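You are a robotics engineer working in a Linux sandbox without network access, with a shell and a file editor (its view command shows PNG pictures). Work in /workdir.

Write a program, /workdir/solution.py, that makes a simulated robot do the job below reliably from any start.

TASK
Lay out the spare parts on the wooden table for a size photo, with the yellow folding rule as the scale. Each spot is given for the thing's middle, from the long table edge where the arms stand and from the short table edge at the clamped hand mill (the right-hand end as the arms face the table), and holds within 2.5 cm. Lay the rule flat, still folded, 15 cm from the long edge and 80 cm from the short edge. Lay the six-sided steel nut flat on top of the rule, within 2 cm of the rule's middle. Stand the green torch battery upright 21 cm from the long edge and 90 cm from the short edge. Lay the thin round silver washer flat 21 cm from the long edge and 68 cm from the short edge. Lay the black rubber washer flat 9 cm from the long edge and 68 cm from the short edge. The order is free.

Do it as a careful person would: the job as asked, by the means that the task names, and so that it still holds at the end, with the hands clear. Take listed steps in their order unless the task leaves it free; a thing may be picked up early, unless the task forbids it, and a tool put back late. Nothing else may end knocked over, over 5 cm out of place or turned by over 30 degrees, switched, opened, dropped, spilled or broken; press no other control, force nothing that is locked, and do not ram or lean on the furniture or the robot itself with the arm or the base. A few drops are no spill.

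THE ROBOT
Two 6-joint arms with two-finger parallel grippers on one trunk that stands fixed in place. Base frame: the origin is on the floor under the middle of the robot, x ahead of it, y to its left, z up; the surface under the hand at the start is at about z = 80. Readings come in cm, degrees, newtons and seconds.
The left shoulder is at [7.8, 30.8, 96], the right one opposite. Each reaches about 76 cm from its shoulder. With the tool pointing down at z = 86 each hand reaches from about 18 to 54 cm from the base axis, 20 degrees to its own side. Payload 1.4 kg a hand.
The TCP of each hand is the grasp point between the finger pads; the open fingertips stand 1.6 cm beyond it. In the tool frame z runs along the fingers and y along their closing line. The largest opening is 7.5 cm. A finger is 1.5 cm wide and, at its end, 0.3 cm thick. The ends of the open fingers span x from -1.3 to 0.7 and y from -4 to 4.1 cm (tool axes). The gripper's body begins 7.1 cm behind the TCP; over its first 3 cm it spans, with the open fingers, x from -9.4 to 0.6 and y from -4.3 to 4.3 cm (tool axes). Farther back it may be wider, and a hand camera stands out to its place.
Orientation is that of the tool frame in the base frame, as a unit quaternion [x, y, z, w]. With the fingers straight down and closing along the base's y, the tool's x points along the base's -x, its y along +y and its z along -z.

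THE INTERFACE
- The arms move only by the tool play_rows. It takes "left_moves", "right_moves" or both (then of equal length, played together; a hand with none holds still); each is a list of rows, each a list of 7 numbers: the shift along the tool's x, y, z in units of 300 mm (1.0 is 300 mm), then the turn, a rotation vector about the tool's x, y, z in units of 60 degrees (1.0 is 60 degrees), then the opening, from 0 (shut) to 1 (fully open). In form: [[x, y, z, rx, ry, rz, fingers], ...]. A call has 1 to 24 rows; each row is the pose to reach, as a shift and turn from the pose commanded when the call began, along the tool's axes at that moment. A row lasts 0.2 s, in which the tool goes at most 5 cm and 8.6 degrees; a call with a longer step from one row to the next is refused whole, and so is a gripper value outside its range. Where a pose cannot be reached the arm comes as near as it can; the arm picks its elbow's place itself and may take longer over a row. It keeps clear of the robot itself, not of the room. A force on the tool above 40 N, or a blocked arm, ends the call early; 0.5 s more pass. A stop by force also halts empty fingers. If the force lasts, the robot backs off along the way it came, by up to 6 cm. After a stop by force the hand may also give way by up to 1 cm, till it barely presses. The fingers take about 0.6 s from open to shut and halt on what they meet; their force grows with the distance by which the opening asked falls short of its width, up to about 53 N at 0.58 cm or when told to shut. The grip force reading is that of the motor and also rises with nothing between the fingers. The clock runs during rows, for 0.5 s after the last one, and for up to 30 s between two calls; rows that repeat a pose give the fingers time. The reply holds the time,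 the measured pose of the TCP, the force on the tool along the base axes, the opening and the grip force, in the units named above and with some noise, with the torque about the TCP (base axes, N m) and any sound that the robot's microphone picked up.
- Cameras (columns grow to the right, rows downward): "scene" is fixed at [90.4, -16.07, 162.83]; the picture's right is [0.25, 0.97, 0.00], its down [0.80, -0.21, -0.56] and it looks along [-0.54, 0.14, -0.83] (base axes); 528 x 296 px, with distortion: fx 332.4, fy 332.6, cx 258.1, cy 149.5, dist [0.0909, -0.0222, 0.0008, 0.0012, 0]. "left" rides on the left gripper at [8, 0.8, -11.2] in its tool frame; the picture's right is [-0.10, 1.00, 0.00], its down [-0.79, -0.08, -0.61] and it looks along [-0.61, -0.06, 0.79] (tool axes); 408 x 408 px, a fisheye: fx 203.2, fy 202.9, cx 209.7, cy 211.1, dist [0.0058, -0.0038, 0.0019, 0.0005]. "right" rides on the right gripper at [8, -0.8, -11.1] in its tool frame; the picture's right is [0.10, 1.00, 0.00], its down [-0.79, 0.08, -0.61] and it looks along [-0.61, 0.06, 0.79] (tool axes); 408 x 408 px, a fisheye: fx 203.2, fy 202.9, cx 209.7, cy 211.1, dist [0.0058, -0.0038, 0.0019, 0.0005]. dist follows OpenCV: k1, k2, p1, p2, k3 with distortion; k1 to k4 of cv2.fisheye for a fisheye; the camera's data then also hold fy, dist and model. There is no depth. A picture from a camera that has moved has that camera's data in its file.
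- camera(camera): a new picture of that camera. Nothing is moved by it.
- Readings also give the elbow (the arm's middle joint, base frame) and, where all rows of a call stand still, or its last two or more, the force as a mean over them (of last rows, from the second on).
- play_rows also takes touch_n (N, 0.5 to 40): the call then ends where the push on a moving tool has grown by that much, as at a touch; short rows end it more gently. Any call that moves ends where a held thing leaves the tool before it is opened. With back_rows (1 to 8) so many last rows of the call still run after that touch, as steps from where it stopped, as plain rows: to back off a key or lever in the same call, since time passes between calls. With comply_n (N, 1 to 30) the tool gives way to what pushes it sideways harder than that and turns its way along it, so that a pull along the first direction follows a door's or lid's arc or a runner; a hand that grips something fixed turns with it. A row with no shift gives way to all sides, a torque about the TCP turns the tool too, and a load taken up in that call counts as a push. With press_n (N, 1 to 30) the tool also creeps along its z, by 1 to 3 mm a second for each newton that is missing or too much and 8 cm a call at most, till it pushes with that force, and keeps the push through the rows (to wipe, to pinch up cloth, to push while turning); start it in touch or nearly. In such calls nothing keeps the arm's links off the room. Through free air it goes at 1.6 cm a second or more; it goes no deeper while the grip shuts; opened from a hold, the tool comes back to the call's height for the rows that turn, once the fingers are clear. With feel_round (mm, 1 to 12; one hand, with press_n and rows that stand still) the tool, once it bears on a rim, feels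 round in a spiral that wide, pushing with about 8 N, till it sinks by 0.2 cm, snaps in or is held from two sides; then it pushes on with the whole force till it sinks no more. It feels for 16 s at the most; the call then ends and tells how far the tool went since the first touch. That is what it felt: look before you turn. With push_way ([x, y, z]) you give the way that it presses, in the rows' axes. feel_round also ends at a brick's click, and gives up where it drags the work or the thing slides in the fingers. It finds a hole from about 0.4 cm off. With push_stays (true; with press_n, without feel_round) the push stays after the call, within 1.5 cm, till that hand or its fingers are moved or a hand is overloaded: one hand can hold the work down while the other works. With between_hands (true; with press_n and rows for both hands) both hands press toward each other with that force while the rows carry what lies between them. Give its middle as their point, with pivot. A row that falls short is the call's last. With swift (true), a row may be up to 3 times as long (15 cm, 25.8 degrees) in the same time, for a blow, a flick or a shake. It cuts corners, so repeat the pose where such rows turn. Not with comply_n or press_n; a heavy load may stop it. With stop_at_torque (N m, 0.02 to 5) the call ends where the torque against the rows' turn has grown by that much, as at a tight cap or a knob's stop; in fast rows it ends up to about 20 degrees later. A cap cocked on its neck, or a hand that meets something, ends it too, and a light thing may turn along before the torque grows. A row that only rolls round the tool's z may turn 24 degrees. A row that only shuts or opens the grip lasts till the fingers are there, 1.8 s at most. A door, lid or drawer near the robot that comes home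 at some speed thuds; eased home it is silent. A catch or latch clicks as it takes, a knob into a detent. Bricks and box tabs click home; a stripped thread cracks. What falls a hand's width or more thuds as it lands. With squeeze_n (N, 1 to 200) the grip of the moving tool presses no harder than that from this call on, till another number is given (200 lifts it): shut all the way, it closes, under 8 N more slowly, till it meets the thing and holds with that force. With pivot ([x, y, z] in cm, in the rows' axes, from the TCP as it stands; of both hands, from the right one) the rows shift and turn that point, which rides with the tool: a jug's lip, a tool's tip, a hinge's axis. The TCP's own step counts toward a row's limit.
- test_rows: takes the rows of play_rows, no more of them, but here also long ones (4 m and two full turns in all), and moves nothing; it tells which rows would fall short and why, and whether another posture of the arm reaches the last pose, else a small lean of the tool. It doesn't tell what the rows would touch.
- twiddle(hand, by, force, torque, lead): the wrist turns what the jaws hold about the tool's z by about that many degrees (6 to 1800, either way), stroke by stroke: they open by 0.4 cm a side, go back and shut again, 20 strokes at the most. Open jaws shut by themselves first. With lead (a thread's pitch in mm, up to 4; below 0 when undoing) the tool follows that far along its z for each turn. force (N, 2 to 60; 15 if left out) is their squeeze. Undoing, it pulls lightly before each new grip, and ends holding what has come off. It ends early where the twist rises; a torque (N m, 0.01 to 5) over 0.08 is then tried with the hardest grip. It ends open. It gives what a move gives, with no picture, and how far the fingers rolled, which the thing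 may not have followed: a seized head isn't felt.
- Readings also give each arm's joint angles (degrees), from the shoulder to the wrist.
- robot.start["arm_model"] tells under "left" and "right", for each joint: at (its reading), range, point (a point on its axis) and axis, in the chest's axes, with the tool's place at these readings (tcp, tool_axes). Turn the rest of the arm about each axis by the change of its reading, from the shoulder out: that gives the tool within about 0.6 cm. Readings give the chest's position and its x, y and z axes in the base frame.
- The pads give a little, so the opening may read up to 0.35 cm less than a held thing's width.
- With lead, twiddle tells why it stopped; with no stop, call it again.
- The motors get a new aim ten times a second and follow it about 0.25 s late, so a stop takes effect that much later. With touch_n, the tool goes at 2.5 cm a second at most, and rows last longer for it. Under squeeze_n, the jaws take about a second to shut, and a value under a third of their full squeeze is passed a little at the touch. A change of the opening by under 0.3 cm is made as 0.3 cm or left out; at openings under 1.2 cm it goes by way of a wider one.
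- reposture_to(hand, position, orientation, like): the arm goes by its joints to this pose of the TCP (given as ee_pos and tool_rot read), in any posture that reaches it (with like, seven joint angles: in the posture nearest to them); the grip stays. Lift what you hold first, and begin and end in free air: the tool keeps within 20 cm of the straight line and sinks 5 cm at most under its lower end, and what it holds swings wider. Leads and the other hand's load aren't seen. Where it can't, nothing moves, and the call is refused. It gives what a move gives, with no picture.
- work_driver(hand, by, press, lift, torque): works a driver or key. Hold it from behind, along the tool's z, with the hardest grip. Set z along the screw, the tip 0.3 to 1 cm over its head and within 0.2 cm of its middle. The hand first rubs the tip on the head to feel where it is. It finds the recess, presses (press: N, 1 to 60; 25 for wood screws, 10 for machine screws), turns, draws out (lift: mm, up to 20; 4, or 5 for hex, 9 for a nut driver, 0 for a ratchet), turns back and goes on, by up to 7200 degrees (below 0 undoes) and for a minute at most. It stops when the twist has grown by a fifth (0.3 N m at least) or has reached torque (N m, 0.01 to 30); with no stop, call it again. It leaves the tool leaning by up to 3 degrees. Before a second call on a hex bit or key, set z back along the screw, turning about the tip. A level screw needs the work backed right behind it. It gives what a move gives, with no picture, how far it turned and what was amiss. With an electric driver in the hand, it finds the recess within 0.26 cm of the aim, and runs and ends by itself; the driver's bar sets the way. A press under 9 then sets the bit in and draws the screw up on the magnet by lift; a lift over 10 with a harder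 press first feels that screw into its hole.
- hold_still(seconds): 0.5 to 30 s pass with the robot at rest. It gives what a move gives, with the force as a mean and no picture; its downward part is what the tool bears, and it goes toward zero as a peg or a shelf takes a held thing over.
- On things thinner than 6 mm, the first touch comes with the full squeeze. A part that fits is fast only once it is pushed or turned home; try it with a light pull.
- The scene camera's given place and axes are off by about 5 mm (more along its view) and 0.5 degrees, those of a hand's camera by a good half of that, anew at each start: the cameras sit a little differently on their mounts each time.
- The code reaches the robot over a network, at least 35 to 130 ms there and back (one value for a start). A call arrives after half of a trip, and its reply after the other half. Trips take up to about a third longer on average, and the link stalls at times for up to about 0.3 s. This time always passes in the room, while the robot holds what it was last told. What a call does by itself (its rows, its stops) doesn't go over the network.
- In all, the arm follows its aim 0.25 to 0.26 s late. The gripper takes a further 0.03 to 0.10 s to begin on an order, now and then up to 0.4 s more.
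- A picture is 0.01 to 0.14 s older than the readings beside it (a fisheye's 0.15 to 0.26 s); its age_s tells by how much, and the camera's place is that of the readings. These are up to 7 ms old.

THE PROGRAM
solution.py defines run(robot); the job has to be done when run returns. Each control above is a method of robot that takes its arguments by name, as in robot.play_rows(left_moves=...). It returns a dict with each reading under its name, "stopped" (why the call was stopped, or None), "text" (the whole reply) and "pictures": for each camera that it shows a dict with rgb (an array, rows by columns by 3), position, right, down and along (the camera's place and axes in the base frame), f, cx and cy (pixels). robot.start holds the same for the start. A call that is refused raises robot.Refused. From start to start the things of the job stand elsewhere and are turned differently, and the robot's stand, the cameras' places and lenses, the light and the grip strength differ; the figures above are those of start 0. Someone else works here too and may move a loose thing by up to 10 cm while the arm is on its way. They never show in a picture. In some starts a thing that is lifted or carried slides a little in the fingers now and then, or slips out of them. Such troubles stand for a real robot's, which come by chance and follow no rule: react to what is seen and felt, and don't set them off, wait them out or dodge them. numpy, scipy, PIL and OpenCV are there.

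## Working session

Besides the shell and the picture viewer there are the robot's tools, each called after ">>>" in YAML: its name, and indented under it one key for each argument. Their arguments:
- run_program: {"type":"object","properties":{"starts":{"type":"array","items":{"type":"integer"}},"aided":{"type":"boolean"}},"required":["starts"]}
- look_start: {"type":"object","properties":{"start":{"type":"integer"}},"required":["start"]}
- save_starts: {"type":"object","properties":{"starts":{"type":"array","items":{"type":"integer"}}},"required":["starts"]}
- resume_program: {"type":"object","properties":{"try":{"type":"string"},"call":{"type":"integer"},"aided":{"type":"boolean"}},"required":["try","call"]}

Start 0 reads:
clock: 0.0
left_ee_pos: [28.58, 42.73, 101.54]
left_tool_rot: [-0.002, 1.0, 0.004, 0.0]
left_wrist_force: [0.2, 1.4, 0.3]
left_torque: [0.01, 0.05, 0.03]
left_opening: 7.49
left_finger_force: 0.1
left_joint angles: [-25.0, 6.1, 0.0, 90.1, 83.6, 90.5, -24.8]
left_elbow: [10.3, 32.03, 122.3]
right_ee_pos: [28.56, -16.84, 101.7]
right_tool_rot: [-0.002, 1.0, -0.001, -0.007]
right_wrist_force: [-0.5, -0.4, 0.3]
right_torque: [-0.03, 0.03, 0.02]
right_opening: 7.49
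right_finger_force: 0.0
right_joint angles: [25.9, 7.2, 0.0, 88.6, 84.9, 89.8, 25.7]
right_elbow: [10.8, -27.69, 122.21]
chest position: [-0.01, -0.01, 96.0]
chest axes: [[1.0, 0.0004, 0.0], [-0.0004, 1.0, 0.0], [0.0, 0.0, 1.0]]
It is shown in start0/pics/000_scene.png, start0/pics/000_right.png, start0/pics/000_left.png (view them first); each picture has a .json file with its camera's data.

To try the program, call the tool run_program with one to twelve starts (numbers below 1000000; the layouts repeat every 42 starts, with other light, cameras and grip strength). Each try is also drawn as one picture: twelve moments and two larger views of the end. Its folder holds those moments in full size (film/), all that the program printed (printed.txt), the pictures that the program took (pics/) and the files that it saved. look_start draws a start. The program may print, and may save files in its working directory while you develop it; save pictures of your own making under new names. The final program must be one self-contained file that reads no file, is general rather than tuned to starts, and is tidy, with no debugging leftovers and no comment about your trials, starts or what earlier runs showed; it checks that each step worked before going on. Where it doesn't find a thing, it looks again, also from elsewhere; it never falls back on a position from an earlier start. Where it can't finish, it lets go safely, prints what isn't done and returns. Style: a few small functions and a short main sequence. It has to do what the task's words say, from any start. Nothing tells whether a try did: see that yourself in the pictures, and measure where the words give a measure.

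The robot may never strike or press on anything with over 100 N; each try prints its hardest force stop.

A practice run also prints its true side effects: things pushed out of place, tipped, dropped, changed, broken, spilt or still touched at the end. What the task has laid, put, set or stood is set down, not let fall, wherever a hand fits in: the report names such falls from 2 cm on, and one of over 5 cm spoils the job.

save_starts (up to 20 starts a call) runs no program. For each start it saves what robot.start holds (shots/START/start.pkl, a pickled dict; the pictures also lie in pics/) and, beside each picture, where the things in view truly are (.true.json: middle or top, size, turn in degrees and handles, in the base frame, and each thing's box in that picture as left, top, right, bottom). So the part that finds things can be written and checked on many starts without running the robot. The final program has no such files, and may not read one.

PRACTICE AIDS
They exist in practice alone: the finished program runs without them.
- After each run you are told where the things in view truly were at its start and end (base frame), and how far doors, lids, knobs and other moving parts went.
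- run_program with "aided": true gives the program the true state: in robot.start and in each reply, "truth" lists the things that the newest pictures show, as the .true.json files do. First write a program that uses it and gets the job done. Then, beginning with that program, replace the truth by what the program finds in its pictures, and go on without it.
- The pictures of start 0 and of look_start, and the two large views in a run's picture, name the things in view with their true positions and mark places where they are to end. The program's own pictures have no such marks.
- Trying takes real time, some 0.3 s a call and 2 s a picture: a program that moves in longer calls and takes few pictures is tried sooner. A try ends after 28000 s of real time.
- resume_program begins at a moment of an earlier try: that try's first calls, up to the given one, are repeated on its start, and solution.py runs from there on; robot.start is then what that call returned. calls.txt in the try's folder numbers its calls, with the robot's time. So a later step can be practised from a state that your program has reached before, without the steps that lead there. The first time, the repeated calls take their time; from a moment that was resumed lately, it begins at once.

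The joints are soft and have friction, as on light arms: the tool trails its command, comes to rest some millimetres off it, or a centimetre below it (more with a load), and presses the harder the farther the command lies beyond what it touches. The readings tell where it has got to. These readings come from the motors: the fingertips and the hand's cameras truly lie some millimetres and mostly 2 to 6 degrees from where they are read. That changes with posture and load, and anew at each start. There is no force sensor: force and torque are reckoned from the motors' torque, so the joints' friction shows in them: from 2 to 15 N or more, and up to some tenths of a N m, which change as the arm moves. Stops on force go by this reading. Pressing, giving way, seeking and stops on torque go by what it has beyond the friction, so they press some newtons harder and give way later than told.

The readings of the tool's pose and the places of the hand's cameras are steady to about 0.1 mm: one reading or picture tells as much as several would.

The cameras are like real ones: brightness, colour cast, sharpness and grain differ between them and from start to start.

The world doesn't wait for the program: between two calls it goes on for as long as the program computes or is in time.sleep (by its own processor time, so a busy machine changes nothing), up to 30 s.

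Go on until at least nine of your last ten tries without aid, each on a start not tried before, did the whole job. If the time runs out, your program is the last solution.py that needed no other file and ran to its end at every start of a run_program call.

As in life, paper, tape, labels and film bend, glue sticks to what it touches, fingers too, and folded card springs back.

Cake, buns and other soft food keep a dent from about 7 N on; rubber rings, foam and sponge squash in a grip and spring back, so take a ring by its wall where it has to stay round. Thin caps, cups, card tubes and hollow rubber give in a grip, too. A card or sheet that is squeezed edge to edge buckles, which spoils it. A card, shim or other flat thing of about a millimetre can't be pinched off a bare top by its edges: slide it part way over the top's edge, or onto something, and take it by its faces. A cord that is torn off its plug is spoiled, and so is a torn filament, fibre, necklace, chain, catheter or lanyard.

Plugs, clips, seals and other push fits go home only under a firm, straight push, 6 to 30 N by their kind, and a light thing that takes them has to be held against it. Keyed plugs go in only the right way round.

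```bash
cd /workdir; ls -laR . | head -50; cat start0/pics/*.json; nproc; free -g; python3 -c "import cv2,scipy,numpy,sys;print(cv2.__version__,scipy.__version__,numpy.__version__,sys.version)"; pip list 2>/dev/null
```

```text
.:
total 16
drwxr-xr-x  4 agent agent 4096 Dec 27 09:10 .
drwxr-xr-x 22 root  root  4096 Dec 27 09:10 ..
drwxr-xr-x  2 agent agent 4096 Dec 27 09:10 pics
drwxr-xr-x  3 agent agent 4096 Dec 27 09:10 start0

./pics:
total 8
drwxr-xr-x 2 agent agent 4096 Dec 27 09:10 .
drwxr-xr-x 4 agent agent 4096 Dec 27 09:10 ..

./start0:
total 12
drwxr-xr-x 3 agent agent 4096 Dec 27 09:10 .
drwxr-xr-x 4 agent agent 4096 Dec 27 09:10 ..
drwxr-xr-x 2 agent agent 4096 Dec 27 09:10 pics

./start0/pics:
total 704
drwxr-xr-x 2 agent agent   4096 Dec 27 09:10 .
drwxr-xr-x 3 agent agent   4096 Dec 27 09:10 ..
-rw-r--r-- 1 agent agent    271 Jan  1  1970 000_left.json
-rw-r--r-- 1 agent agent 247505 Jan  1  1970 000_left.png
-rw-r--r-- 1 agent agent    274 Jan  1  1970 000_right.json
-rw-r--r-- 1 agent agent 231905 Jan  1  1970 000_right.png
-rw-r--r-- 1 agent agent    270 Jan  1  1970 000_scene.json
-rw-r--r-- 1 agent agent 213285 Jan  1  1970 000_scene.png
{"position": [20.45, 43.34, 112.64], "right": [0.0947, 0.9955, 0.0076], "down": [0.788, -0.0797, 0.6105], "along": [0.6083, -0.0518, -0.792], "f": 203.2, "cx": 209.7, "cy": 211.1, "fy": 202.9, "dist": [0.0058, -0.0038, 0.0019, 0.0005], "model": "fisheye", "age_s": 0.156}{"position": [20.71, -17.69, 112.96], "right": [-0.1011, 0.9949, -0.0013], "down": [0.7952, 0.0816, 0.6009], "along": [0.5979, 0.0598, -0.7993], "f": 203.2, "cx": 209.7, "cy": 211.1, "fy": 202.9, "dist": [0.0058, -0.0038, 0.0019, 0.0005], "model": "fisheye", "age_s": 0.196}{"position": [90.4, -16.07, 162.83], "right": [0.252, 0.9677, 0.0], "down": [0.8027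, -0.209, -0.5586], "along": [-0.5405, 0.1408, -0.8295], "f": 332.4, "cx": 258.1, "cy": 149.5, "fy": 332.6, "dist": [0.0909, -0.0222, 0.0008, 0.0012, 0], "model": "radial", "age_s": 0.07}2
               total        used        free      shared  buff/cache   available
Mem:               3           0           3           0           0           3
Swap:              0           0           0
4.12.0 1.16.1 2.3.5 3.13.15 (main, Aug  5 2026, 12:25:43) [GCC 15.3.0]
```

View /workdir/start0/pics/000_scene.png

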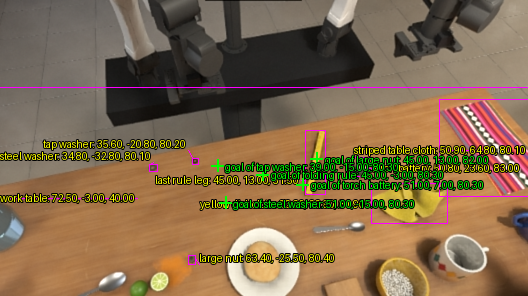

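View /workdir/start0/pics/000_right.png

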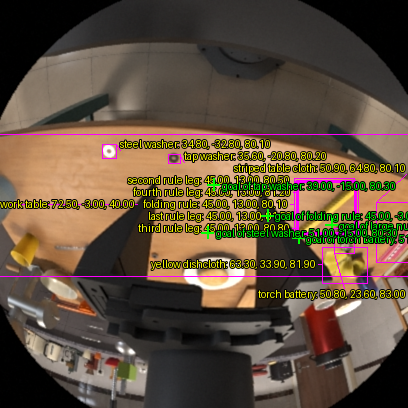

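View /workdir/start0/pics/000_left.png

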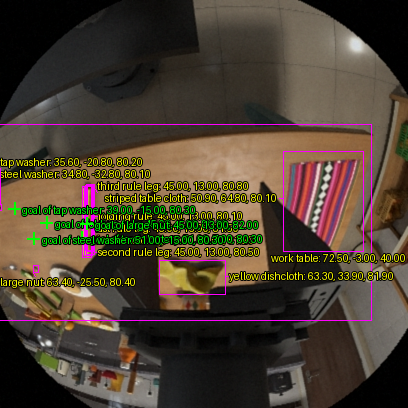

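>>> save_starts:
  starts: [0,1,2,3,4,5,6,7,8,9,10,11,12,13,14,15,16,17,18,19]

```text
shots/0: start.pkl, pics/000_scene.true.json, pics/000_right.true.json, pics/000_left.true.json
shots/1: start.pkl, pics/000_scene.true.json, pics/000_right.true.json, pics/000_left.true.json
shots/2: start.pkl, pics/000_scene.true.json, pics/000_right.true.json, pics/000_left.true.json
shots/3: start.pkl, pics/000_scene.true.json, pics/000_right.true.json, pics/000_left.true.json
shots/4: start.pkl, pics/000_scene.true.json, pics/000_right.true.json, pics/000_left.true.json
shots/5: start.pkl, pics/000_scene.true.json, pics/000_right.true.json, pics/000_left.true.json
shots/6: start.pkl, pics/000_scene.true.json, pics/000_right.true.json, pics/000_left.true.json
shots/7: start.pkl, pics/000_scene.true.json, pics/000_right.true.json, pics/000_left.true.json
shots/8: start.pkl, pics/000_scene.true.json, pics/000_right.true.json, pics/000_left.true.json
shots/9: start.pkl, pics/000_scene.true.json, pics/000_right.true.json, pics/000_left.true.json
shots/10: start.pkl, pics/000_scene.true.json, pics/000_right.true.json, pics/000_left.true.json
shots/11: start.pkl, pics/000_scene.true.json, pics/000_right.true.json, pics/000_left.true.json
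shots/12: start.pkl, pics/000_scene.true.json, pics/000_right.true.json, pics/000_left.true.json
shots/13: start.pkl, pics/000_scene.true.json, pics/000_right.true.json, pics/000_left.true.json
shots/14: start.pkl, pics/000_scene.true.json, pics/000_right.true.json, pics/000_left.true.json
shots/15: start.pkl, pics/000_scene.true.json, pics/000_right.true.json, pics/000_left.true.json
shots/16: start.pkl, pics/000_scene.true.json, pics/000_right.true.json, pics/000_left.true.json
shots/17: start.pkl, pics/000_scene.true.json, pics/000_right.true.json, pics/000_left.true.json
shots/18: start.pkl, pics/000_scene.true.json, pics/000_right.true.json, pics/000_left.true.json
shots/19: start.pkl, pics/000_scene.true.json, pics/000_right.true.json, pics/000_left.true.json
```

```bash
cd /workdir; ls -R shots/0; cat shots/0/pics/000_scene.true.json; echo; cat shots/0/pics/000_right.true.json; echo; python3 -c "
import pickle
d=pickle.load(open('shots/0/start.pkl','rb'))
for k,v in d.items():
    if k=='pictures':
        for c,p in v.items(): print(c,{a:(b if a!='rgb' else b.shape) for a,b in p.items()})
    else: print(k,':',v)
"
```

```text
shots/0:
pics
start.pkl

shots/0/pics:
000_left.json
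000_left.png
000_left.true.json
000_right.json
000_right.png
000_right.true.json
000_scene.json
000_scene.png
000_scene.true.json
{"time_s": 0.0, "things": [{"name": "folding rule", "centre": [45.0, 13.0, 80.1], "size": [22.0, 1.6, 0.3], "yaw": 150.0, "tilt": 0, "foot_top_z": [80.0, 80.3]}, {"name": "work table", "centre": [72.5, -3.0, 40.0], "size": [160.0, 85.0, 80.0], "yaw": 90.0, "tilt": 0, "foot_top_z": [0.0, 80.0], "box": [-19, 87, 536, 306]}, {"name": "large nut", "centre": [63.4, -25.5, 80.4], "size": [2.0, 1.7, 0.8], "yaw": -153.0, "tilt": 0, "foot_top_z": [80.0, 80.8], "box": [188, 255, 195, 264]}, {"name": "torch battery", "centre": [50.8, 23.6, 83.0], "size": [3.3, 3.1, 6.1], "yaw": 37.0, "tilt": 0, "foot_top_z": [80.0, 86.1], "box": [352, 157, 368, 176]}, {"name": "steel washer", "centre": [34.8, -32.8, 80.1], "size": [2.4, 2.3, 0.2], "yaw": -127.0, "tilt": 0, "foot_top_z": [80.0, 80.2], "box": [149, 164, 157, 171]}, {"name": "tap washer", "centre": [35.6, -20.8, 80.2], "size": [1.8, 1.7, 0.4], "yaw": 118.0, "tilt": 0, "foot_top_z": [80.0, 80.4], "box": [192, 158, 198, 164]}, {"name": "striped table cloth", "centre": [50.9, 64.8, 80.1], "corners": [[35.6, 74.3, 80.1], [36.3, 57.2, 80.2], [66.3, 56.7, 80.1], [65.5, 73.9, 80.1]], "top_z": 80.3, "own_corners": [[66.3, 56.7, 80.1], [66.1, 57.5, 80.3], [36.3, 57.2, 80.2], [36.2, 57.4, 80.1]], "lies_open": 0.54, "box": [439, 99, 533, 196]}, {"name": "last rule leg", "centre": [45.0, 13.0, 81.5], "moves": "turns", "axis": [0.0, 0.0, 1.0], "pivot": [36.3, 18.0, 81.4], "now": 0.0, "shut_open": [0.0, 180.0], "box": [305, 130, 325, 194]}, {"name": "fourth rule leg", "centre": [45.0, 13.0, 81.2], "moves": "turns", "axis": [0.0, 0.0, 1.0], "pivot": [53.7, 8.0, 81.0], "now": 0.0, "shut_open": [0.0, 180.0]}, {"name": "third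 rule leg", "centre": [45.0, 13.0, 80.8], "moves": "turns", "axis": [0.0, 0.0, 1.0], "pivot": [36.3, 18.0, 80.7], "now": -0.0, "shut_open": [0.0, 180.0]}, {"name": "second rule leg", "centre": [45.0, 13.0, 80.5], "moves": "turns", "axis": [0.0, 0.0, 1.0], "pivot": [53.7, 8.0, 80.3], "now": -0.0, "shut_open": [0.0, 180.0]}, {"name": "yellow dishcloth", "centre": [63.3, 33.9, 81.9], "corners": [[62.3, 43.8, 80.1], [59.0, 23.9, 80.1], [68.4, 29.7, 82.0], [62.3, 43.8, 80.1]], "top_z": 87.2, "own_corners": [[59.0, 23.9, 80.1], [66.6, 33.8, 80.1], [62.3, 43.8, 80.1], [68.2, 32.0, 83.5]], "lies_open": 0.37, "box": [371, 183, 447, 223]}]}
{"time_s": 0.0, "things": [{"name": "folding rule", "centre": [45.0, 13.0, 80.1], "size": [22.0, 1.6, 0.3], "yaw": 150.0, "tilt": 0, "foot_top_z": [80.0, 80.3], "box": [294, 178, 354, 232]}, {"name": "work table", "centre": [72.5, -3.0, 40.0], "size": [160.0, 85.0, 80.0], "yaw": 90.0, "tilt": 0, "foot_top_z": [0.0, 80.0], "box": [-16, 134, 436, 276]}, {"name": "large nut", "centre": [63.4, -25.5, 80.4], "size": [2.0, 1.7, 0.8], "yaw": -153.0, "tilt": 0, "foot_top_z": [80.0, 80.8]}, {"name": "torch battery", "centre": [50.8, 23.6, 83.0], "size": [3.3, 3.1, 6.1], "yaw": 37.0, "tilt": 0, "foot_top_z": [80.0, 86.1], "box": [334, 228, 354, 253]}, {"name": "steel washer", "centre": [34.8, -32.8, 80.1], "size": [2.4, 2.3, 0.2], "yaw": -127.0, "tilt": 0, "foot_top_z": [80.0, 80.2], "box": [102, 144, 116, 158]}, {"name": "tap washer", "centre": [35.6, -20.8, 80.2], "size": [1.8, 1.7, 0.4], "yaw": 118.0, "tilt": 0, "foot_top_z": [80.0, 80.4], "box": [168, 154, 180, 163]}, {"name": "striped table cloth", "centre": [50.9, 64.8, 80.1], "corners": [[35.6, 74.3, 80.1], [36.3, 57.2, 80.2], [66.3, 56.7, 80.1], [65.5, 73.9, 80.1]], "top_z": 80.3, "own_corners":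 [[66.3, 56.7, 80.1], [66.1, 57.5, 80.3], [36.3, 57.2, 80.2], [36.2, 57.4, 80.1]], "lies_open": 0.54, "box": [376, 202, 437, 262]}, {"name": "last rule leg", "centre": [45.0, 13.0, 81.5], "moves": "turns", "axis": [0.0, 0.0, 1.0], "pivot": [36.3, 18.0, 81.4], "now": 0.0, "shut_open": [0.0, 180.0], "box": [298, 182, 358, 238]}, {"name": "fourth rule leg", "centre": [45.0, 13.0, 81.2], "moves": "turns", "axis": [0.0, 0.0, 1.0], "pivot": [53.7, 8.0, 81.0], "now": 0.0, "shut_open": [0.0, 180.0], "box": [297, 181, 356, 234]}, {"name": "third rule leg", "centre": [45.0, 13.0, 80.8], "moves": "turns", "axis": [0.0, 0.0, 1.0], "pivot": [36.3, 18.0, 80.7], "now": -0.0, "shut_open": [0.0, 180.0], "box": [296, 181, 355, 233]}, {"name": "second rule leg", "centre": [45.0, 13.0, 80.5], "moves": "turns", "axis": [0.0, 0.0, 1.0], "pivot": [53.7, 8.0, 80.3], "now": -0.0, "shut_open": [0.0, 180.0], "box": [296, 180, 355, 232]}, {"name": "yellow dishcloth", "centre": [63.3, 33.9, 81.9], "corners": [[62.3, 43.8, 80.1], [59.0, 23.9, 80.1], [68.4, 29.7, 82.0], [62.3, 43.8, 80.1]], "top_z": 87.2, "own_corners": [[59.0, 23.9, 80.1], [66.6, 33.8, 80.1], [62.3, 43.8, 80.1], [68.2, 32.0, 83.5]], "lies_open": 0.37, "box": [322, 247, 367, 283]}]}
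stopped : None
text : clock: 0.0
left_ee_pos: [28.58, 42.73, 101.54]
left_tool_rot: [-0.002, 1.0, 0.004, 0.0]
left_wrist_force: [0.2, 1.4, 0.3]
left_torque: [0.01, 0.05, 0.03]
left_opening: 7.49
left_finger_force: 0.1
left_joint angles: [-25.0, 6.1, 0.0, 90.1, 83.6, 90.5, -24.8]
left_elbow: [10.3, 32.03, 122.3]
right_ee_pos: [28.56, -16.84, 101.7]
right_tool_rot: [-0.002, 1.0, -0.001, -0.007]
right_wrist_force: [-0.5, -0.4, 0.3]
right_torque: [-0.03, 0.03, 0.02]
right_opening: 7.49
right_finger_force: 0.0
right_joint angles: [25.9, 7.2, 0.0, 88.6, 84.9, 89.8, 25.7]
right_elbow: [10.8, -27.69, 122.21]
chest position: [-0.01, -0.01, 96.0]
chest axes: [[1.0, 0.0004, 0.0], [-0.0004, 1.0, 0.0], [0.0, 0.0, 1.0]]
clock : 0.0
left_ee_pos : [28.58, 42.73, 101.54]
left_tool_rot : [-0.002, 1.0, 0.004, 0.0]
left_wrist_force : [0.2, 1.4, 0.3]
left_torque : [0.01, 0.05, 0.03]
left_opening : 7.49
left_finger_force : 0.1
left_joint angles : [-25.0, 6.1, 0.0, 90.1, 83.6, 90.5, -24.8]
left_elbow : [10.3, 32.03, 122.3]
right_ee_pos : [28.56, -16.84, 101.7]
right_tool_rot : [-0.002, 1.0, -0.001, -0.007]
right_wrist_force : [-0.5, -0.4, 0.3]
right_torque : [-0.03, 0.03, 0.02]
right_opening : 7.49
right_finger_force : 0.0
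right_joint angles : [25.9, 7.2, 0.0, 88.6, 84.9, 89.8, 25.7]
right_elbow : [10.8, -27.69, 122.21]
chest position : [-0.01, -0.01, 96.0]
chest axes : [[1.0, 0.0004, 0.0], [-0.0004, 1.0, 0.0], [0.0, 0.0, 1.0]]
scene {'position': array([ 90.4 , -16.07, 162.83]), 'right': array([0.252 , 0.9677, 0.    ]), 'down': array([ 0.8027, -0.209 , -0.5586]), 'along': array([-0.5405,  0.1408, -0.8295]), 'f': 332.4, 'cx': 258.1, 'cy': 149.5, 'fy': 332.6, 'dist': array([ 0.0909, -0.0222,  0.0008,  0.0012,  0.    ]), 'model': 'radial', 'age_s': 0.07, 'rgb': (296, 528, 3)}
right {'position': array([ 20.71, -17.69, 112.96]), 'right': array([-0.1011,  0.9949, -0.0013]), 'down': array([0.7952, 0.0816, 0.6009]), 'along': array([ 0.5979,  0.0598, -0.7993]), 'f': 203.2, 'cx': 209.7, 'cy': 211.1, 'fy': 202.9, 'dist': array([ 0.0058, -0.0038,  0.0019,  0.0005]), 'model': 'fisheye', 'age_s': 0.196, 'rgb': (408, 408, 3)}
left {'position': array([ 20.45,  43.34, 112.64]), 'right': array([0.0947, 0.9955, 0.0076]), 'down': array([ 0.788 , -0.0797,  0.6105]), 'along': array([ 0.6083, -0.0518, -0.792 ]), 'f': 203.2, 'cx': 209.7, 'cy': 211.1, 'fy': 202.9, 'dist': array([ 0.0058, -0.0038,  0.0019,  0.0005]), 'model': 'fisheye', 'age_s': 0.156, 'rgb': (408, 408, 3)}
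arm_model : {'left': {'at': [-25.0, 6.05, 0.0, 90.15, 83.64, 90.46, -24.84], 'range': [[-148.0, 173.0], [-88.0, 118.0], [0.0, 0.0], [2.0, 175.0], [-88.0, 88.0], [2.0, 178.0], [-118.0, 118.0]], 'point': [[6.0, 30.0, -4.09], [7.81, 30.84, 0.0], [7.81, 30.84, 0.0], [10.34, 32.02, 26.25], [33.0, 42.59, 29.57], [36.6, 44.27, 22.18], [33.01, 42.63, 18.64]], 'axis': [[0.0, 0.0, -1.0], [-0.4227, 0.9063, 0.0], [0.0, 0.0, 0.0], [-0.4227, 0.9063, 0.0], [-0.4227, 0.9063, 0.0], [0.9063, 0.4227, 0.0028], [0.0009, -0.0085, 1.0]], 'slides': [False, False, False, False, False, False, False], 'tcp': [28.6, 42.73, 5.55], 'tool_axes': [[-1.0, -0.0028, 0.0009], [-0.0028, 1.0, 0.0085], [-0.0009, 0.0085, -1.0]]}, 'right': {'at': [25.9, 7.22, 0.0, 88.61, 84.9, 89.76, 25.68], 'range': [[-148.0, 173.0], [-88.0, 118.0], [0.0, 0.0], [2.0, 175.0], [-88.0, 88.0], [2.0, 178.0], [-118.0, 118.0]], 'point': [[6.0, -30.0, -4.09], [7.8, -29.12, 0.0], [7.8, -29.12, 0.0], [10.78, -27.67, 26.19], [33.26, -16.76, 29.67], [36.72, -15.08, 22.22], [33.12, -16.81, 18.74]], 'axis': [[0.0, 0.0, 1.0], [-0.4368, 0.8995, 0.0], [0.0, 0.0, 0.0], [-0.4368, 0.8995, 0.0], [-0.4368, 0.8995, 0.0], [-0.8995, -0.4368, 0.0128], [-0.0133, -0.0017, -0.9999]], 'slides': [False, False, False, False, False, False, False], 'tcp': [28.55, -16.85, 5.7], 'tool_axes': [[-0.9999, -0.0038, 0.0134], [-0.0038, 1.0, -0.0017], [-0.0133, -0.0017, -0.9999]]}}
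```

>>> save_starts:
  starts: [20,21,22,23,24,25,26,27,28,29,30,31]

```text
shots/20: start.pkl, pics/000_scene.true.json, pics/000_right.true.json, pics/000_left.true.json
shots/21: start.pkl, pics/000_scene.true.json, pics/000_right.true.json, pics/000_left.true.json
shots/22: start.pkl, pics/000_scene.true.json, pics/000_right.true.json, pics/000_left.true.json
shots/23: start.pkl, pics/000_scene.true.json, pics/000_right.true.json, pics/000_left.true.json
shots/24: start.pkl, pics/000_scene.true.json, pics/000_right.true.json, pics/000_left.true.json
shots/25: start.pkl, pics/000_scene.true.json, pics/000_right.true.json, pics/000_left.true.json
shots/26: start.pkl, pics/000_scene.true.json, pics/000_right.true.json, pics/000_left.true.json
shots/27: start.pkl, pics/000_scene.true.json, pics/000_right.true.json, pics/000_left.true.json
shots/28: start.pkl, pics/000_scene.true.json, pics/000_right.true.json, pics/000_left.true.json
shots/29: start.pkl, pics/000_scene.true.json, pics/000_right.true.json, pics/000_left.true.json
shots/30: start.pkl, pics/000_scene.true.json, pics/000_right.true.json, pics/000_left.true.json
shots/31: start.pkl, pics/000_scene.true.json, pics/000_right.true.json, pics/000_left.true.json
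```

```bash
cd /workdir; mkdir -p dev v; cat > dev/sheet.py <<'E'
import cv2,numpy as np,sys
def sheet(files,cols,scale=1,labels=None):
    ims=[cv2.imread(f) if isinstance(f,str) else f for f in files]
    ims=[cv2.resize(i,None,fx=scale,fy=scale,interpolation=cv2.INTER_CUBIC) for i in ims]
    h=max(i.shape[0] for i in ims); w=max(i.shape[1] for i in ims)
    rows=(len(ims)+cols-1)//cols
    out=np.zeros((rows*h,cols*w,3),np.uint8)
    for k,i in enumerate(ims):
        r,c=divmod(k,cols)
        out[r*h:r*h+i.shape[0],c*w:c*w+i.shape[1]]=i
        if labels: cv2.putText(out,str(labels[k]),(c*w+4,r*h+16),0,0.55,(0,255,255),1,cv2.LINE_AA)
    return out
E
cd dev; python3 -c "
from sheet import *
cv2.imwrite('../v/a.png',sheet([f'../shots/{i}/pics/000_scene.png' for i in range(12)],3,1,list(range(12))))
cv2.imwrite('../v/b.png',sheet([f'../shots/{i}/pics/000_scene.png' for i in range(12,24)],3,1,list(range(12,24))))
cv2.imwrite('../v/c.png',sheet([f'../shots/0/pics/000_scene.png'],1,3))
cv2.imwrite('../v/d.png',sheet([f'../shots/0/pics/000_left.png','../shots/0/pics/000_right.png'],2,2))
"
python3 - <<'E'
import json,pickle,glob
for s in range(32):
    T={}
    for c in ['scene','left','right']:
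        for t in json.load(open(f'../shots/{s}/pics/000_{c}.true.json'))['things']: T.setdefault(t['name'],t)
    d=pickle.load(open(f'../shots/{s}/start.pkl','rb'))
    print(s,'L',d['left_ee_pos'],'R',d['right_ee_pos'],'chest',d['chest position'],'cam',d['pictures']['scene']['position'])
    for n,t in T.items():
        if 'leg' in n: continue
        print('    ',n,t['centre'],t.get('size'),t.get('yaw'),t.get('tilt'))
E
```

```text
0 L [28.58, 42.73, 101.54] R [28.56, -16.84, 101.7] chest [-0.01, -0.01, 96.0] cam [ 90.4  -16.07 162.83]
     folding rule [45.0, 13.0, 80.1] [22.0, 1.6, 0.3] 150.0 0
     work table [72.5, -3.0, 40.0] [160.0, 85.0, 80.0] 90.0 0
     large nut [63.4, -25.5, 80.4] [2.0, 1.7, 0.8] -153.0 0
     torch battery [50.8, 23.6, 83.0] [3.3, 3.1, 6.1] 37.0 0
     steel washer [34.8, -32.8, 80.1] [2.4, 2.3, 0.2] -127.0 0
     tap washer [35.6, -20.8, 80.2] [1.8, 1.7, 0.4] 118.0 0
     striped table cloth [50.9, 64.8, 80.1] None None None
     yellow dishcloth [63.3, 33.9, 81.9] None None None
1 L [29.18, 41.46, 101.55] R [30.47, -24.89, 101.72] chest [-0.01, 0.01, 96.01] cam [ 81.72  43.34 162.96]
     folding rule [45.0, 8.0, 80.1] [22.0, 1.6, 0.3] 150.0 0
     work table [72.5, -8.0, 40.0] [160.0, 85.0, 80.0] 90.0 0
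     large nut [53.7, -16.7, 80.4] [2.0, 1.7, 0.8] -41.0 0
     torch battery [52.5, 29.4, 83.0] [3.3, 3.1, 6.1] 42.0 0
     steel washer [57.0, -35.1, 80.1] [2.4, 2.3, 0.2] 51.0 0
     tap washer [43.6, -36.8, 80.2] [1.8, 1.7, 0.4] 108.0 0
     striped table cloth [50.9, 59.8, 80.1] None None None
     yellow dishcloth [63.3, 28.9, 81.9] None None None
     half lime [67.0, -38.0, 80.9] [4.0, 4.0, 1.9] 90.0 180
     flat bread roll [68.9, -14.3, 82.3] None None None
2 L [27.14, 45.05, 101.49] R [25.41, -10.12, 101.73] chest [0.02, 0.0, 96.01] cam [106.36  -0.76 146.31]
     folding rule [50.0, 13.0, 80.1] [22.0, 1.6, 0.3] 150.0 0
     work table [77.5, -3.0, 40.0] [160.0, 85.0, 80.0] 90.0 0
     large nut [60.3, -15.5, 80.4] [2.0, 1.7, 0.8] -100.0 0
     torch battery [52.8, 25.0, 83.0] [3.3, 3.1, 6.1] 85.0 0
     steel washer [43.7, -13.0, 80.1] [2.4, 2.3, 0.2] -73.0 0
     tap washer [52.1, -10.2, 80.2] [1.8, 1.7, 0.4] 94.0 0
     striped table cloth [55.9, 64.8, 80.1] None None None
3 L [27.08, 45.08, 101.57] R [28.68, -16.97, 101.72] chest [0.01, 0.01, 96.01] cam [ 95.45 -19.07 156.93]
     folding rule [50.0, 18.0, 80.1] [22.0, 1.6, 0.3] 150.0 0
     work table [77.5, 2.0, 40.0] [160.0, 85.0, 80.0] 90.0 0
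     large nut [54.2, -26.0, 80.4] [2.0, 1.7, 0.8] 15.0 0
     torch battery [42.1, 38.5, 83.0] [3.3, 3.1, 6.1] -163.0 0
     steel washer [48.4, -29.6, 80.1] [2.4, 2.3, 0.2] -55.0 0
     tap washer [39.8, -19.8, 80.2] [1.8, 1.7, 0.4] 80.0 0
     striped table cloth [55.9, 69.8, 80.1] None None None
4 L [27.65, 44.47, 101.53] R [29.75, -14.94, 101.73] chest [0.0, 0.0, 95.99] cam [101.18  43.81 140.62]
     folding rule [45.0, 18.0, 80.1] [22.0, 1.6, 0.3] 150.0 0
     work table [72.5, 2.0, 40.0] [160.0, 85.0, 80.0] 90.0 0
     large nut [45.7, -18.5, 80.4] [2.0, 1.7, 0.8] 40.0 0
     torch battery [59.0, 22.8, 83.0] [3.3, 3.1, 6.1] 89.0 0
     steel washer [46.4, -29.8, 80.1] [2.4, 2.3, 0.2] -129.0 0
     tap washer [37.4, -23.7, 80.2] [1.8, 1.7, 0.4] 115.0 0
     striped table cloth [50.9, 69.8, 80.1] None None None
     yellow dishcloth [63.3, 38.9, 81.9] None None None
5 L [26.27, 46.04, 101.42] R [29.92, -14.65, 101.73] chest [0.01, -0.0, 96.0] cam [ 66.93  55.65 159.31]
     folding rule [45.0, 18.0, 80.1] [22.0, 1.6, 0.3] 150.0 0
     work table [72.5, 2.0, 40.0] [160.0, 85.0, 80.0] 90.0 0
     large nut [57.8, -9.5, 80.4] [2.0, 1.7, 0.8] 18.0 0
     torch battery [52.3, 32.6, 83.0] [3.3, 3.1, 6.1] 145.0 0
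     steel washer [33.8, -26.4, 80.1] [2.4, 2.3, 0.2] 95.0 0
     tap washer [36.5, -11.4, 80.2] [1.8, 1.7, 0.4] -9.0 0
     striped table cloth [50.9, 69.8, 80.1] None None None
     yellow dishcloth [63.3, 38.9, 81.9] None None None
     flat bread roll [68.9, -4.3, 82.3] None None None
     half lime [67.0, -28.0, 80.9] [4.0, 4.0, 1.9] 90.0 180
6 L [30.29, 13.66, 101.77] R [30.19, -14.93, 102.04] chest [-0.01, -0.0, 95.99] cam [ 81.37  65.45 134.89]
     folding rule [45.0, 13.0, 80.1] [22.0, 1.6, 0.3] 150.0 0
     work table [72.5, -3.0, 40.0] [160.0, 85.0, 80.0] 90.0 0
     large nut [55.5, -19.6, 80.4] [2.0, 1.7, 0.8] -117.0 0
     torch battery [46.1, 35.0, 83.0] [3.3, 3.1, 6.1] 60.0 0
     steel washer [44.0, -11.1, 80.1] [2.4, 2.3, 0.2] -168.0 0
     tap washer [50.1, -15.5, 80.2] [1.8, 1.7, 0.4] -120.0 0
     teaspoon [65.0, 12.0, 80.3] [2.2, 13.5, 0.7] 170.0 0
     yellow dishcloth [63.3, 33.9, 81.9] None None None
     flat bread roll [68.9, -9.3, 82.3] None None None
     bread plate [69.0, -9.0, 80.9] [17.3, 17.3, 1.8] 90.0 0
7 L [26.26, 45.95, 101.75] R [30.55, -13.64, 101.73] chest [0.0, -0.02, 96.01] cam [ 57.31  68.62 154.29]
     folding rule [45.0, 18.0, 80.1] [22.0, 1.6, 0.3] 150.0 0
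     work table [72.5, 2.0, 40.0] [160.0, 85.0, 80.0] 90.0 0
     large nut [50.9, -22.0, 80.4] [2.0, 1.7, 0.8] -106.0 0
     torch battery [44.3, 27.2, 83.0] [3.3, 3.1, 6.1] 172.0 0
     steel washer [37.8, -10.3, 80.1] [2.4, 2.3, 0.2] 43.0 0
     tap washer [31.6, -8.3, 80.2] [1.8, 1.7, 0.4] 72.0 0
     striped table cloth [50.9, 69.8, 80.1] None None None
     yellow dishcloth [63.3, 38.9, 81.9] None None None
     flat bread roll [68.9, -4.3, 82.3] None None None
     half lime [67.0, -28.0, 80.9] [4.0, 4.0, 1.9] 90.0 180
     bread plate [69.0, -4.0, 80.9] [17.3, 17.3, 1.8] 90.0 0
8 L [28.13, 43.26, 101.5] R [30.05, -14.45, 101.83] chest [0.01, 0.0, 96.0] cam [ 77.25 -50.41 148.82]
     folding rule [45.0, 13.0, 80.1] [22.0, 1.6, 0.3] 150.0 0
     work table [72.5, -3.0, 40.0] [160.0, 85.0, 80.0] 90.0 0
     large nut [46.0, -19.6, 80.4] [2.0, 1.7, 0.8] 177.0 0
     torch battery [42.7, 31.5, 83.0] [3.3, 3.1, 6.1] -127.0 0
     steel washer [41.1, -34.2, 80.1] [2.4, 2.3, 0.2] -5.0 0
     tap washer [37.5, -20.7, 80.2] [1.8, 1.7, 0.4] 79.0 0
     striped table cloth [50.9, 64.8, 80.1] None None None
     yellow dishcloth [63.3, 33.9, 81.9] None None None
     flat bread roll [68.9, -9.3, 82.3] None None None
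     bread plate [69.0, -9.0, 80.9] [17.3, 17.3, 1.8] 90.0 0
9 L [26.99, 45.18, 101.52] R [25.47, -9.93, 101.78] chest [0.01, -0.0, 96.0] cam [100.91  39.65 144.96]
     folding rule [50.0, 18.0, 80.1] [22.0, 1.6, 0.3] 150.0 0
     work table [77.5, 2.0, 40.0] [160.0, 85.0, 80.0] 90.0 0
     large nut [44.4, -19.1, 80.4] [2.0, 1.7, 0.8] -96.0 0
     torch battery [44.3, 35.5, 83.0] [3.3, 3.1, 6.1] 47.0 0
     steel washer [42.0, -29.6, 80.1] [2.4, 2.3, 0.2] 2.0 0
     tap washer [54.0, -20.6, 80.2] [1.8, 1.7, 0.4] 12.0 0
     striped table cloth [55.9, 69.8, 80.1] None None None
10 L [28.46, 43.19, 101.46] R [29.13, -16.06, 101.76] chest [-0.01, 0.0, 95.98] cam [ 67.43 -37.76 162.33]
     folding rule [45.0, 13.0, 80.1] [22.0, 1.6, 0.3] 150.0 0
     work table [72.5, -3.0, 40.0] [160.0, 85.0, 80.0] 90.0 0
     large nut [50.4, -26.6, 80.4] [2.0, 1.7, 0.8] 58.0 0
     torch battery [43.5, 24.4, 83.0] [3.3, 3.1, 6.1] -161.0 0
     steel washer [45.7, -29.4, 80.1] [2.4, 2.3, 0.2] -139.0 0
     tap washer [32.9, -16.3, 80.2] [1.8, 1.7, 0.4] -106.0 0
     striped table cloth [50.9, 64.8, 80.1] None None None
     yellow dishcloth [63.3, 33.9, 81.9] None None None
     flat bread roll [68.9, -9.3, 82.3] None None None
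11 L [27.73, 44.35, 101.38] R [28.32, -17.73, 101.71] chest [0.01, -0.0, 95.99] cam [107.09  38.96 144.33]
     folding rule [55.0, 13.0, 80.1] [22.0, 1.6, 0.3] 150.0 0
     work table [82.5, -3.0, 40.0] [160.0, 85.0, 80.0] 90.0 0
     large nut [55.4, -27.8, 80.4] [2.0, 1.7, 0.8] 33.0 0
     torch battery [47.0, 27.4, 83.0] [3.3, 3.1, 6.1] 176.0 0
     steel washer [55.2, -20.8, 80.1] [2.4, 2.3, 0.2] 123.0 0
     tap washer [45.5, -11.3, 80.2] [1.8, 1.7, 0.4] 120.0 0
     striped table cloth [60.9, 64.8, 80.1] None None None
12 L [27.8, 43.98, 101.54] R [29.21, -16.37, 101.72] chest [0.01, 0.01, 95.99] cam [ 78.85  68.65 144.07]
     folding rule [55.0, 13.0, 80.1] [22.0, 1.6, 0.3] 150.0 0
     work table [82.5, -3.0, 40.0] [160.0, 85.0, 80.0] 90.0 0
     large nut [64.6, -22.0, 80.4] [2.0, 1.7, 0.8] -82.0 0
     torch battery [45.8, 30.8, 83.0] [3.3, 3.1, 6.1] 130.0 0
     steel washer [45.2, -29.8, 80.1] [2.4, 2.3, 0.2] 175.0 0
     tap washer [58.1, -19.2, 80.2] [1.8, 1.7, 0.4] -75.0 0
     striped table cloth [60.9, 64.8, 80.1] None None None
13 L [28.52, 42.97, 101.44] R [27.73, -18.15, 101.69] chest [-0.01, 0.01, 96.01] cam [ 67.99  58.1  154.14]
     folding rule [45.0, 13.0, 80.1] [22.0, 1.6, 0.3] 150.0 0
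     work table [72.5, -3.0, 40.0] [160.0, 85.0, 80.0] 90.0 0
     large nut [46.2, -21.1, 80.4] [2.0, 1.7, 0.8] -157.0 0
     torch battery [34.0, 23.6, 83.0] [3.3, 3.1, 6.1] 20.0 0
     steel washer [55.3, -22.2, 80.1] [2.4, 2.3, 0.2] -40.0 0
     tap washer [38.9, -30.6, 80.2] [1.8, 1.7, 0.4] -23.0 0
     striped table cloth [50.9, 64.8, 80.1] None None None
     yellow dishcloth [63.3, 33.9, 81.9] None None None
14 L [27.76, 44.22, 101.42] R [30.21, -14.19, 101.72] chest [0.02, -0.01, 96.0] cam [113.19 -28.07 140.35]
     folding rule [55.0, 13.0, 80.1] [22.0, 1.6, 0.3] 150.0 0
     work table [82.5, -3.0, 40.0] [160.0, 85.0, 80.0] 90.0 0
     large nut [49.9, -9.7, 80.4] [2.0, 1.7, 0.8] -50.0 0
     torch battery [48.0, 31.9, 83.0] [3.3, 3.1, 6.1] 54.0 0
     steel washer [46.8, -34.5, 80.1] [2.4, 2.3, 0.2] -109.0 0
     tap washer [59.3, -23.7, 80.2] [1.8, 1.7, 0.4] -122.0 0
     striped table cloth [60.9, 64.8, 80.1] None None None
15 L [29.75, 41.04, 101.53] R [28.23, -17.61, 101.74] chest [0.01, -0.0, 96.01] cam [103.6   26.17 153.12]
     folding rule [45.0, 8.0, 80.1] [22.0, 1.6, 0.3] 150.0 0
     work table [72.5, -8.0, 40.0] [160.0, 85.0, 80.0] 90.0 0
     large nut [64.1, -30.0, 80.4] [2.0, 1.7, 0.8] -27.0 0
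     torch battery [42.6, 27.4, 83.0] [3.3, 3.1, 6.1] -162.0 0
     steel washer [43.2, -35.0, 80.1] [2.4, 2.3, 0.2] -61.0 0
     tap washer [34.9, -28.1, 80.2] [1.8, 1.7, 0.4] 146.0 0
     striped table cloth [50.9, 59.8, 80.1] None None None
     yellow dishcloth [63.3, 28.9, 81.9] None None None
16 L [28.31, 42.81, 101.46] R [29.05, -16.23, 101.74] chest [-0.01, -0.0, 95.99] cam [ 86.62  41.52 154.43]
     folding rule [45.0, 13.0, 80.1] [22.0, 1.6, 0.3] 150.0 0
     work table [72.5, -3.0, 40.0] [160.0, 85.0, 80.0] 90.0 0
     large nut [40.9, -16.5, 80.4] [2.0, 1.7, 0.8] 35.0 0
     torch battery [47.8, 27.8, 83.0] [3.3, 3.1, 6.1] -129.0 0
     steel washer [36.9, -31.1, 80.1] [2.4, 2.3, 0.2] 96.0 0
     tap washer [46.5, -31.4, 80.2] [1.8, 1.7, 0.4] 172.0 0
     striped table cloth [50.9, 64.8, 80.1] None None None
     yellow dishcloth [63.3, 33.9, 81.9] None None None
     flat bread roll [68.9, -9.3, 82.3] None None None
17 L [28.91, 42.09, 101.43] R [32.19, -22.81, 101.75] chest [-0.0, 0.01, 95.99] cam [ 84.38 -48.01 149.28]
     folding rule [45.0, 13.0, 80.1] [22.0, 1.6, 0.3] 150.0 0
     work table [72.5, -3.0, 40.0] [160.0, 85.0, 80.0] 90.0 0
     large nut [51.4, -28.6, 80.4] [2.0, 1.7, 0.8] 84.0 0
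     torch battery [45.7, 24.7, 83.0] [3.3, 3.1, 6.1] -65.0 0
     steel washer [44.7, -36.3, 80.1] [2.4, 2.3, 0.2] -118.0 0
     tap washer [44.0, -28.2, 80.2] [1.8, 1.7, 0.4] 126.0 0
     striped table cloth [50.9, 64.8, 80.1] None None None
     yellow dishcloth [63.3, 33.9, 81.9] None None None
     half lime [67.0, -33.0, 80.9] [4.0, 4.0, 1.9] 90.0 180
     flat bread roll [68.9, -9.3, 82.3] None None None
     bread plate [69.0, -9.0, 80.9] [17.3, 17.3, 1.8] 90.0 0
18 L [25.12, 47.76, 101.65] R [25.16, -10.79, 101.83] chest [0.0, 0.01, 96.0] cam [108.92  24.65 137.89]
     folding rule [45.0, 23.0, 80.1] [22.0, 1.6, 0.3] 150.0 0
     work table [72.5, 7.0, 40.0] [160.0, 85.0, 80.0] 90.0 0
     large nut [52.5, -20.8, 80.4] [2.0, 1.7, 0.8] 141.0 0
     torch battery [48.1, 31.9, 83.0] [3.3, 3.1, 6.1] -40.0 0
     steel washer [43.6, -1.6, 80.1] [2.4, 2.3, 0.2] 137.0 0
     tap washer [49.4, -15.6, 80.2] [1.8, 1.7, 0.4] -162.0 0
     yellow dishcloth [63.3, 43.9, 81.9] None None None
     striped table cloth [50.9, 74.8, 80.1] None None None
19 L [27.85, 44.11, 101.4] R [27.89, -18.46, 101.72] chest [-0.0, -0.01, 95.97] cam [ 86.64  50.87 156.69]
     folding rule [50.0, 13.0, 80.1] [22.0, 1.6, 0.3] 150.0 0
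     work table [77.5, -3.0, 40.0] [160.0, 85.0, 80.0] 90.0 0
     large nut [62.0, -14.9, 80.4] [2.0, 1.7, 0.8] 10.0 0
     torch battery [41.2, 32.3, 83.0] [3.3, 3.1, 6.1] -140.0 0
     steel washer [52.2, -33.7, 80.1] [2.4, 2.3, 0.2] 138.0 0
     tap washer [46.4, -18.7, 80.2] [1.8, 1.7, 0.4] -117.0 0
     striped table cloth [55.9, 64.8, 80.1] None None None
20 L [30.66, 29.89, 101.77] R [32.24, -22.55, 101.73] chest [-0.01, -0.01, 95.98] cam [104.88 -12.05 141.12]
     folding rule [50.0, 8.0, 80.1] [22.0, 1.6, 0.3] 150.0 0
     work table [77.5, -8.0, 40.0] [160.0, 85.0, 80.0] 90.0 0
     large nut [48.5, -22.5, 80.4] [2.0, 1.7, 0.8] 116.0 0
     torch battery [44.3, 25.6, 83.0] [3.3, 3.1, 6.1] -145.0 0
     steel washer [53.0, -28.5, 80.1] [2.4, 2.3, 0.2] 124.0 0
     tap washer [46.0, -32.3, 80.2] [1.8, 1.7, 0.4] 68.0 0
     yellow dishcloth [68.3, 28.9, 81.9] None None None
     striped table cloth [55.9, 59.8, 80.1] None None None
21 L [28.04, 43.61, 101.51] R [28.0, -18.08, 101.72] chest [-0.01, 0.0, 96.0] cam [ 72.34  54.33 155.28]
     folding rule [45.0, 13.0, 80.1] [22.0, 1.6, 0.3] 150.0 0
     work table [72.5, -3.0, 40.0] [160.0, 85.0, 80.0] 90.0 0
     large nut [49.9, -17.2, 80.4] [2.0, 1.7, 0.8] 14.0 0
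     torch battery [54.2, 22.9, 83.0] [3.3, 3.1, 6.1] 141.0 0
     steel washer [33.4, -31.9, 80.1] [2.4, 2.3, 0.2] 14.0 0
     tap washer [35.7, -11.4, 80.2] [1.8, 1.7, 0.4] -86.0 0
     striped table cloth [50.9, 64.8, 80.1] None None None
     yellow dishcloth [63.3, 33.9, 81.9] None None None
22 L [30.3, 13.56, 101.78] R [25.56, -9.72, 101.74] chest [0.02, 0.01, 96.0] cam [118.31 -42.91 154.77]
     folding rule [45.0, 18.0, 80.1] [22.0, 1.6, 0.3] 150.0 0
     work table [72.5, 2.0, 40.0] [160.0, 85.0, 80.0] 90.0 0
     large nut [46.5, -1.6, 80.4] [2.0, 1.7, 0.8] -135.0 0
     torch battery [47.6, 32.2, 83.0] [3.3, 3.1, 6.1] -115.0 0
     steel washer [36.6, -11.6, 80.1] [2.4, 2.3, 0.2] 26.0 0
     tap washer [47.7, -20.2, 80.2] [1.8, 1.7, 0.4] -178.0 0
     teaspoon [65.0, 17.0, 80.3] [2.2, 13.5, 0.7] 170.0 0
23 L [29.33, 41.67, 101.54] R [31.51, -23.7, 101.76] chest [0.0, 0.01, 95.99] cam [ 93.34  -1.49 163.14]
     folding rule [45.0, 13.0, 80.1] [22.0, 1.6, 0.3] 150.0 0
     work table [72.5, -3.0, 40.0] [160.0, 85.0, 80.0] 90.0 0
     large nut [44.1, -29.3, 80.4] [2.0, 1.7, 0.8] 96.0 0
     torch battery [58.9, 18.2, 83.0] [3.3, 3.1, 6.1] 9.0 0
     steel washer [49.2, -34.2, 80.1] [2.4, 2.3, 0.2] 4.0 0
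     tap washer [38.9, -33.7, 80.2] [1.8, 1.7, 0.4] -50.0 0
     striped table cloth [50.9, 64.8, 80.1] None None None
     yellow dishcloth [63.3, 33.9, 81.9] None None None
     half lime [67.0, -33.0, 80.9] [4.0, 4.0, 1.9] 90.0 180
     flat bread roll [68.9, -9.3, 82.3] None None None
24 L [28.05, 43.75, 101.54] R [27.78, -18.52, 101.75] chest [0.01, 0.0, 96.01] cam [ 79.36 -70.01 172.72]
     folding rule [45.0, 13.0, 80.1] [22.0, 1.6, 0.3] 150.0 0
     work table [72.5, -3.0, 40.0] [160.0, 85.0, 80.0] 90.0 0
     large nut [36.7, -20.3, 80.4] [2.0, 1.7, 0.8] 104.0 0
     torch battery [60.7, 19.4, 83.0] [3.3, 3.1, 6.1] -82.0 0
     steel washer [33.6, -25.2, 80.1] [2.4, 2.3, 0.2] -125.0 0
     tap washer [34.7, -9.0, 80.2] [1.8, 1.7, 0.4] 24.0 0
     striped table cloth [50.9, 64.8, 80.1] None None None
     yellow dishcloth [63.3, 33.9, 81.9] None None None
25 L [25.85, 46.4, 101.55] R [25.7, -9.38, 101.78] chest [0.01, 0.0, 95.98] cam [ 89.48 -35.79 138.02]
     folding rule [45.0, 18.0, 80.1] [22.0, 1.6, 0.3] 150.0 0
     work table [72.5, 2.0, 40.0] [160.0, 85.0, 80.0] 90.0 0
     large nut [47.9, -20.8, 80.4] [2.0, 1.7, 0.8] 138.0 0
     torch battery [49.6, 36.1, 83.0] [3.3, 3.1, 6.1] 135.0 0
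     steel washer [36.1, -17.7, 80.1] [2.4, 2.3, 0.2] 24.0 0
     tap washer [35.2, -3.3, 80.2] [1.8, 1.7, 0.4] 9.0 0
     striped table cloth [50.9, 69.8, 80.1] None None None
     yellow dishcloth [63.3, 38.9, 81.9] None None None
26 L [30.0, 14.3, 101.74] R [29.98, -14.65, 101.73] chest [0.0, -0.01, 96.01] cam [ 76.03 -57.01 179.96]
     folding rule [45.0, 13.0, 80.1] [22.0, 1.6, 0.3] 150.0 0
     work table [72.5, -3.0, 40.0] [160.0, 85.0, 80.0] 90.0 0
     large nut [53.0, -6.8, 80.4] [2.0, 1.7, 0.8] 158.0 0
     torch battery [43.5, 29.8, 83.0] [3.3, 3.1, 6.1] -85.0 0
     steel washer [41.6, -15.4, 80.1] [2.4, 2.3, 0.2] -144.0 0
     tap washer [50.5, -17.7, 80.2] [1.8, 1.7, 0.4] -50.0 0
     teaspoon [65.0, 12.0, 80.3] [2.2, 13.5, 0.7] 170.0 0
     flat bread roll [68.9, -9.3, 82.3] None None None
     yellow dishcloth [63.3, 33.9, 81.9] None None None
     bread plate [69.0, -9.0, 80.9] [17.3, 17.3, 1.8] 90.0 0
27 L [28.65, 42.75, 101.37] R [28.49, -17.41, 101.72] chest [-0.01, 0.03, 96.0] cam [104.21  20.93 151.66]
     folding rule [50.0, 13.0, 80.1] [22.0, 1.6, 0.3] 150.0 0
     work table [77.5, -3.0, 40.0] [160.0, 85.0, 80.0] 90.0 0
     large nut [61.4, -22.6, 80.4] [2.0, 1.7, 0.8] 89.0 0
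     torch battery [53.2, 26.6, 83.0] [3.3, 3.1, 6.1] 14.0 0
     steel washer [39.9, -30.6, 80.1] [2.4, 2.3, 0.2] 22.0 0
     tap washer [36.8, -34.7, 80.2] [1.8, 1.7, 0.4] -5.0 0
     striped table cloth [55.9, 64.8, 80.1] None None None
28 L [29.38, 41.45, 101.44] R [30.71, -24.75, 101.74] chest [0.0, -0.0, 96.0] cam [ 97.17  39.41 148.38]
     folding rule [45.0, 8.0, 80.1] [22.0, 1.6, 0.3] 150.0 0
     work table [72.5, -8.0, 40.0] [160.0, 85.0, 80.0] 90.0 0
     large nut [48.7, -38.2, 80.4] [2.0, 1.7, 0.8] 28.0 0
     torch battery [46.0, 22.6, 83.0] [3.3, 3.1, 6.1] 43.0 0
     steel washer [40.1, -20.7, 80.1] [2.4, 2.3, 0.2] 172.0 0
     tap washer [31.1, -16.9, 80.2] [1.8, 1.7, 0.4] -103.0 0
     striped table cloth [50.9, 59.8, 80.1] None None None
     yellow dishcloth [63.3, 28.9, 81.9] None None None
     half lime [67.0, -38.0, 80.9] [4.0, 4.0, 1.9] 90.0 180
     flat bread roll [68.9, -14.3, 82.3] None None None
29 L [27.62, 44.15, 101.52] R [28.51, -17.27, 101.74] chest [0.01, 0.0, 96.0] cam [ 95.19 -58.72 175.04]
     folding rule [45.0, 13.0, 80.1] [22.0, 1.6, 0.3] 150.0 0
     work table [72.5, -3.0, 40.0] [160.0, 85.0, 80.0] 90.0 0
     large nut [41.2, -15.1, 80.4] [2.0, 1.7, 0.8] 178.0 0
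     torch battery [41.4, 23.7, 83.0] [3.3, 3.1, 6.1] -107.0 0
     steel washer [39.4, -12.2, 80.1] [2.4, 2.3, 0.2] 109.0 0
     tap washer [52.8, -22.9, 80.2] [1.8, 1.7, 0.4] 165.0 0
     striped table cloth [50.9, 64.8, 80.1] None None None
     yellow dishcloth [63.3, 33.9, 81.9] None None None
30 L [28.13, 43.42, 101.54] R [29.07, -16.89, 101.97] chest [-0.02, 0.01, 96.0] cam [101.43 -21.13 156.32]
     folding rule [50.0, 13.0, 80.1] [22.0, 1.6, 0.3] 150.0 0
     work table [77.5, -3.0, 40.0] [160.0, 85.0, 80.0] 90.0 0
     large nut [57.1, -27.7, 80.4] [2.0, 1.7, 0.8] 137.0 0
     torch battery [42.1, 23.8, 83.0] [3.3, 3.1, 6.1] -80.0 0
     steel washer [54.8, -34.9, 80.1] [2.4, 2.3, 0.2] 93.0 0
     tap washer [44.5, -8.6, 80.2] [1.8, 1.7, 0.4] 78.0 0
     striped table cloth [55.9, 64.8, 80.1] None None None
31 L [27.8, 44.19, 101.5] R [28.5, -17.3, 101.76] chest [-0.01, -0.01, 95.98] cam [ 75.45 -45.29 145.03]
     folding rule [45.0, 13.0, 80.1] [22.0, 1.6, 0.3] 150.0 0
     work table [72.5, -3.0, 40.0] [160.0, 85.0, 80.0] 90.0 0
     large nut [55.6, -19.0, 80.4] [2.0, 1.7, 0.8] 162.0 0
     torch battery [34.7, 21.0, 83.0] [3.3, 3.1, 6.1] -3.0 0
     steel washer [37.2, -18.1, 80.1] [2.4, 2.3, 0.2] 138.0 0
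     tap washer [38.3, -11.3, 80.2] [1.8, 1.7, 0.4] -36.0 0
     striped table cloth [50.9, 64.8, 80.1] None None None
     yellow dishcloth [63.3, 33.9, 81.9] None None None
```

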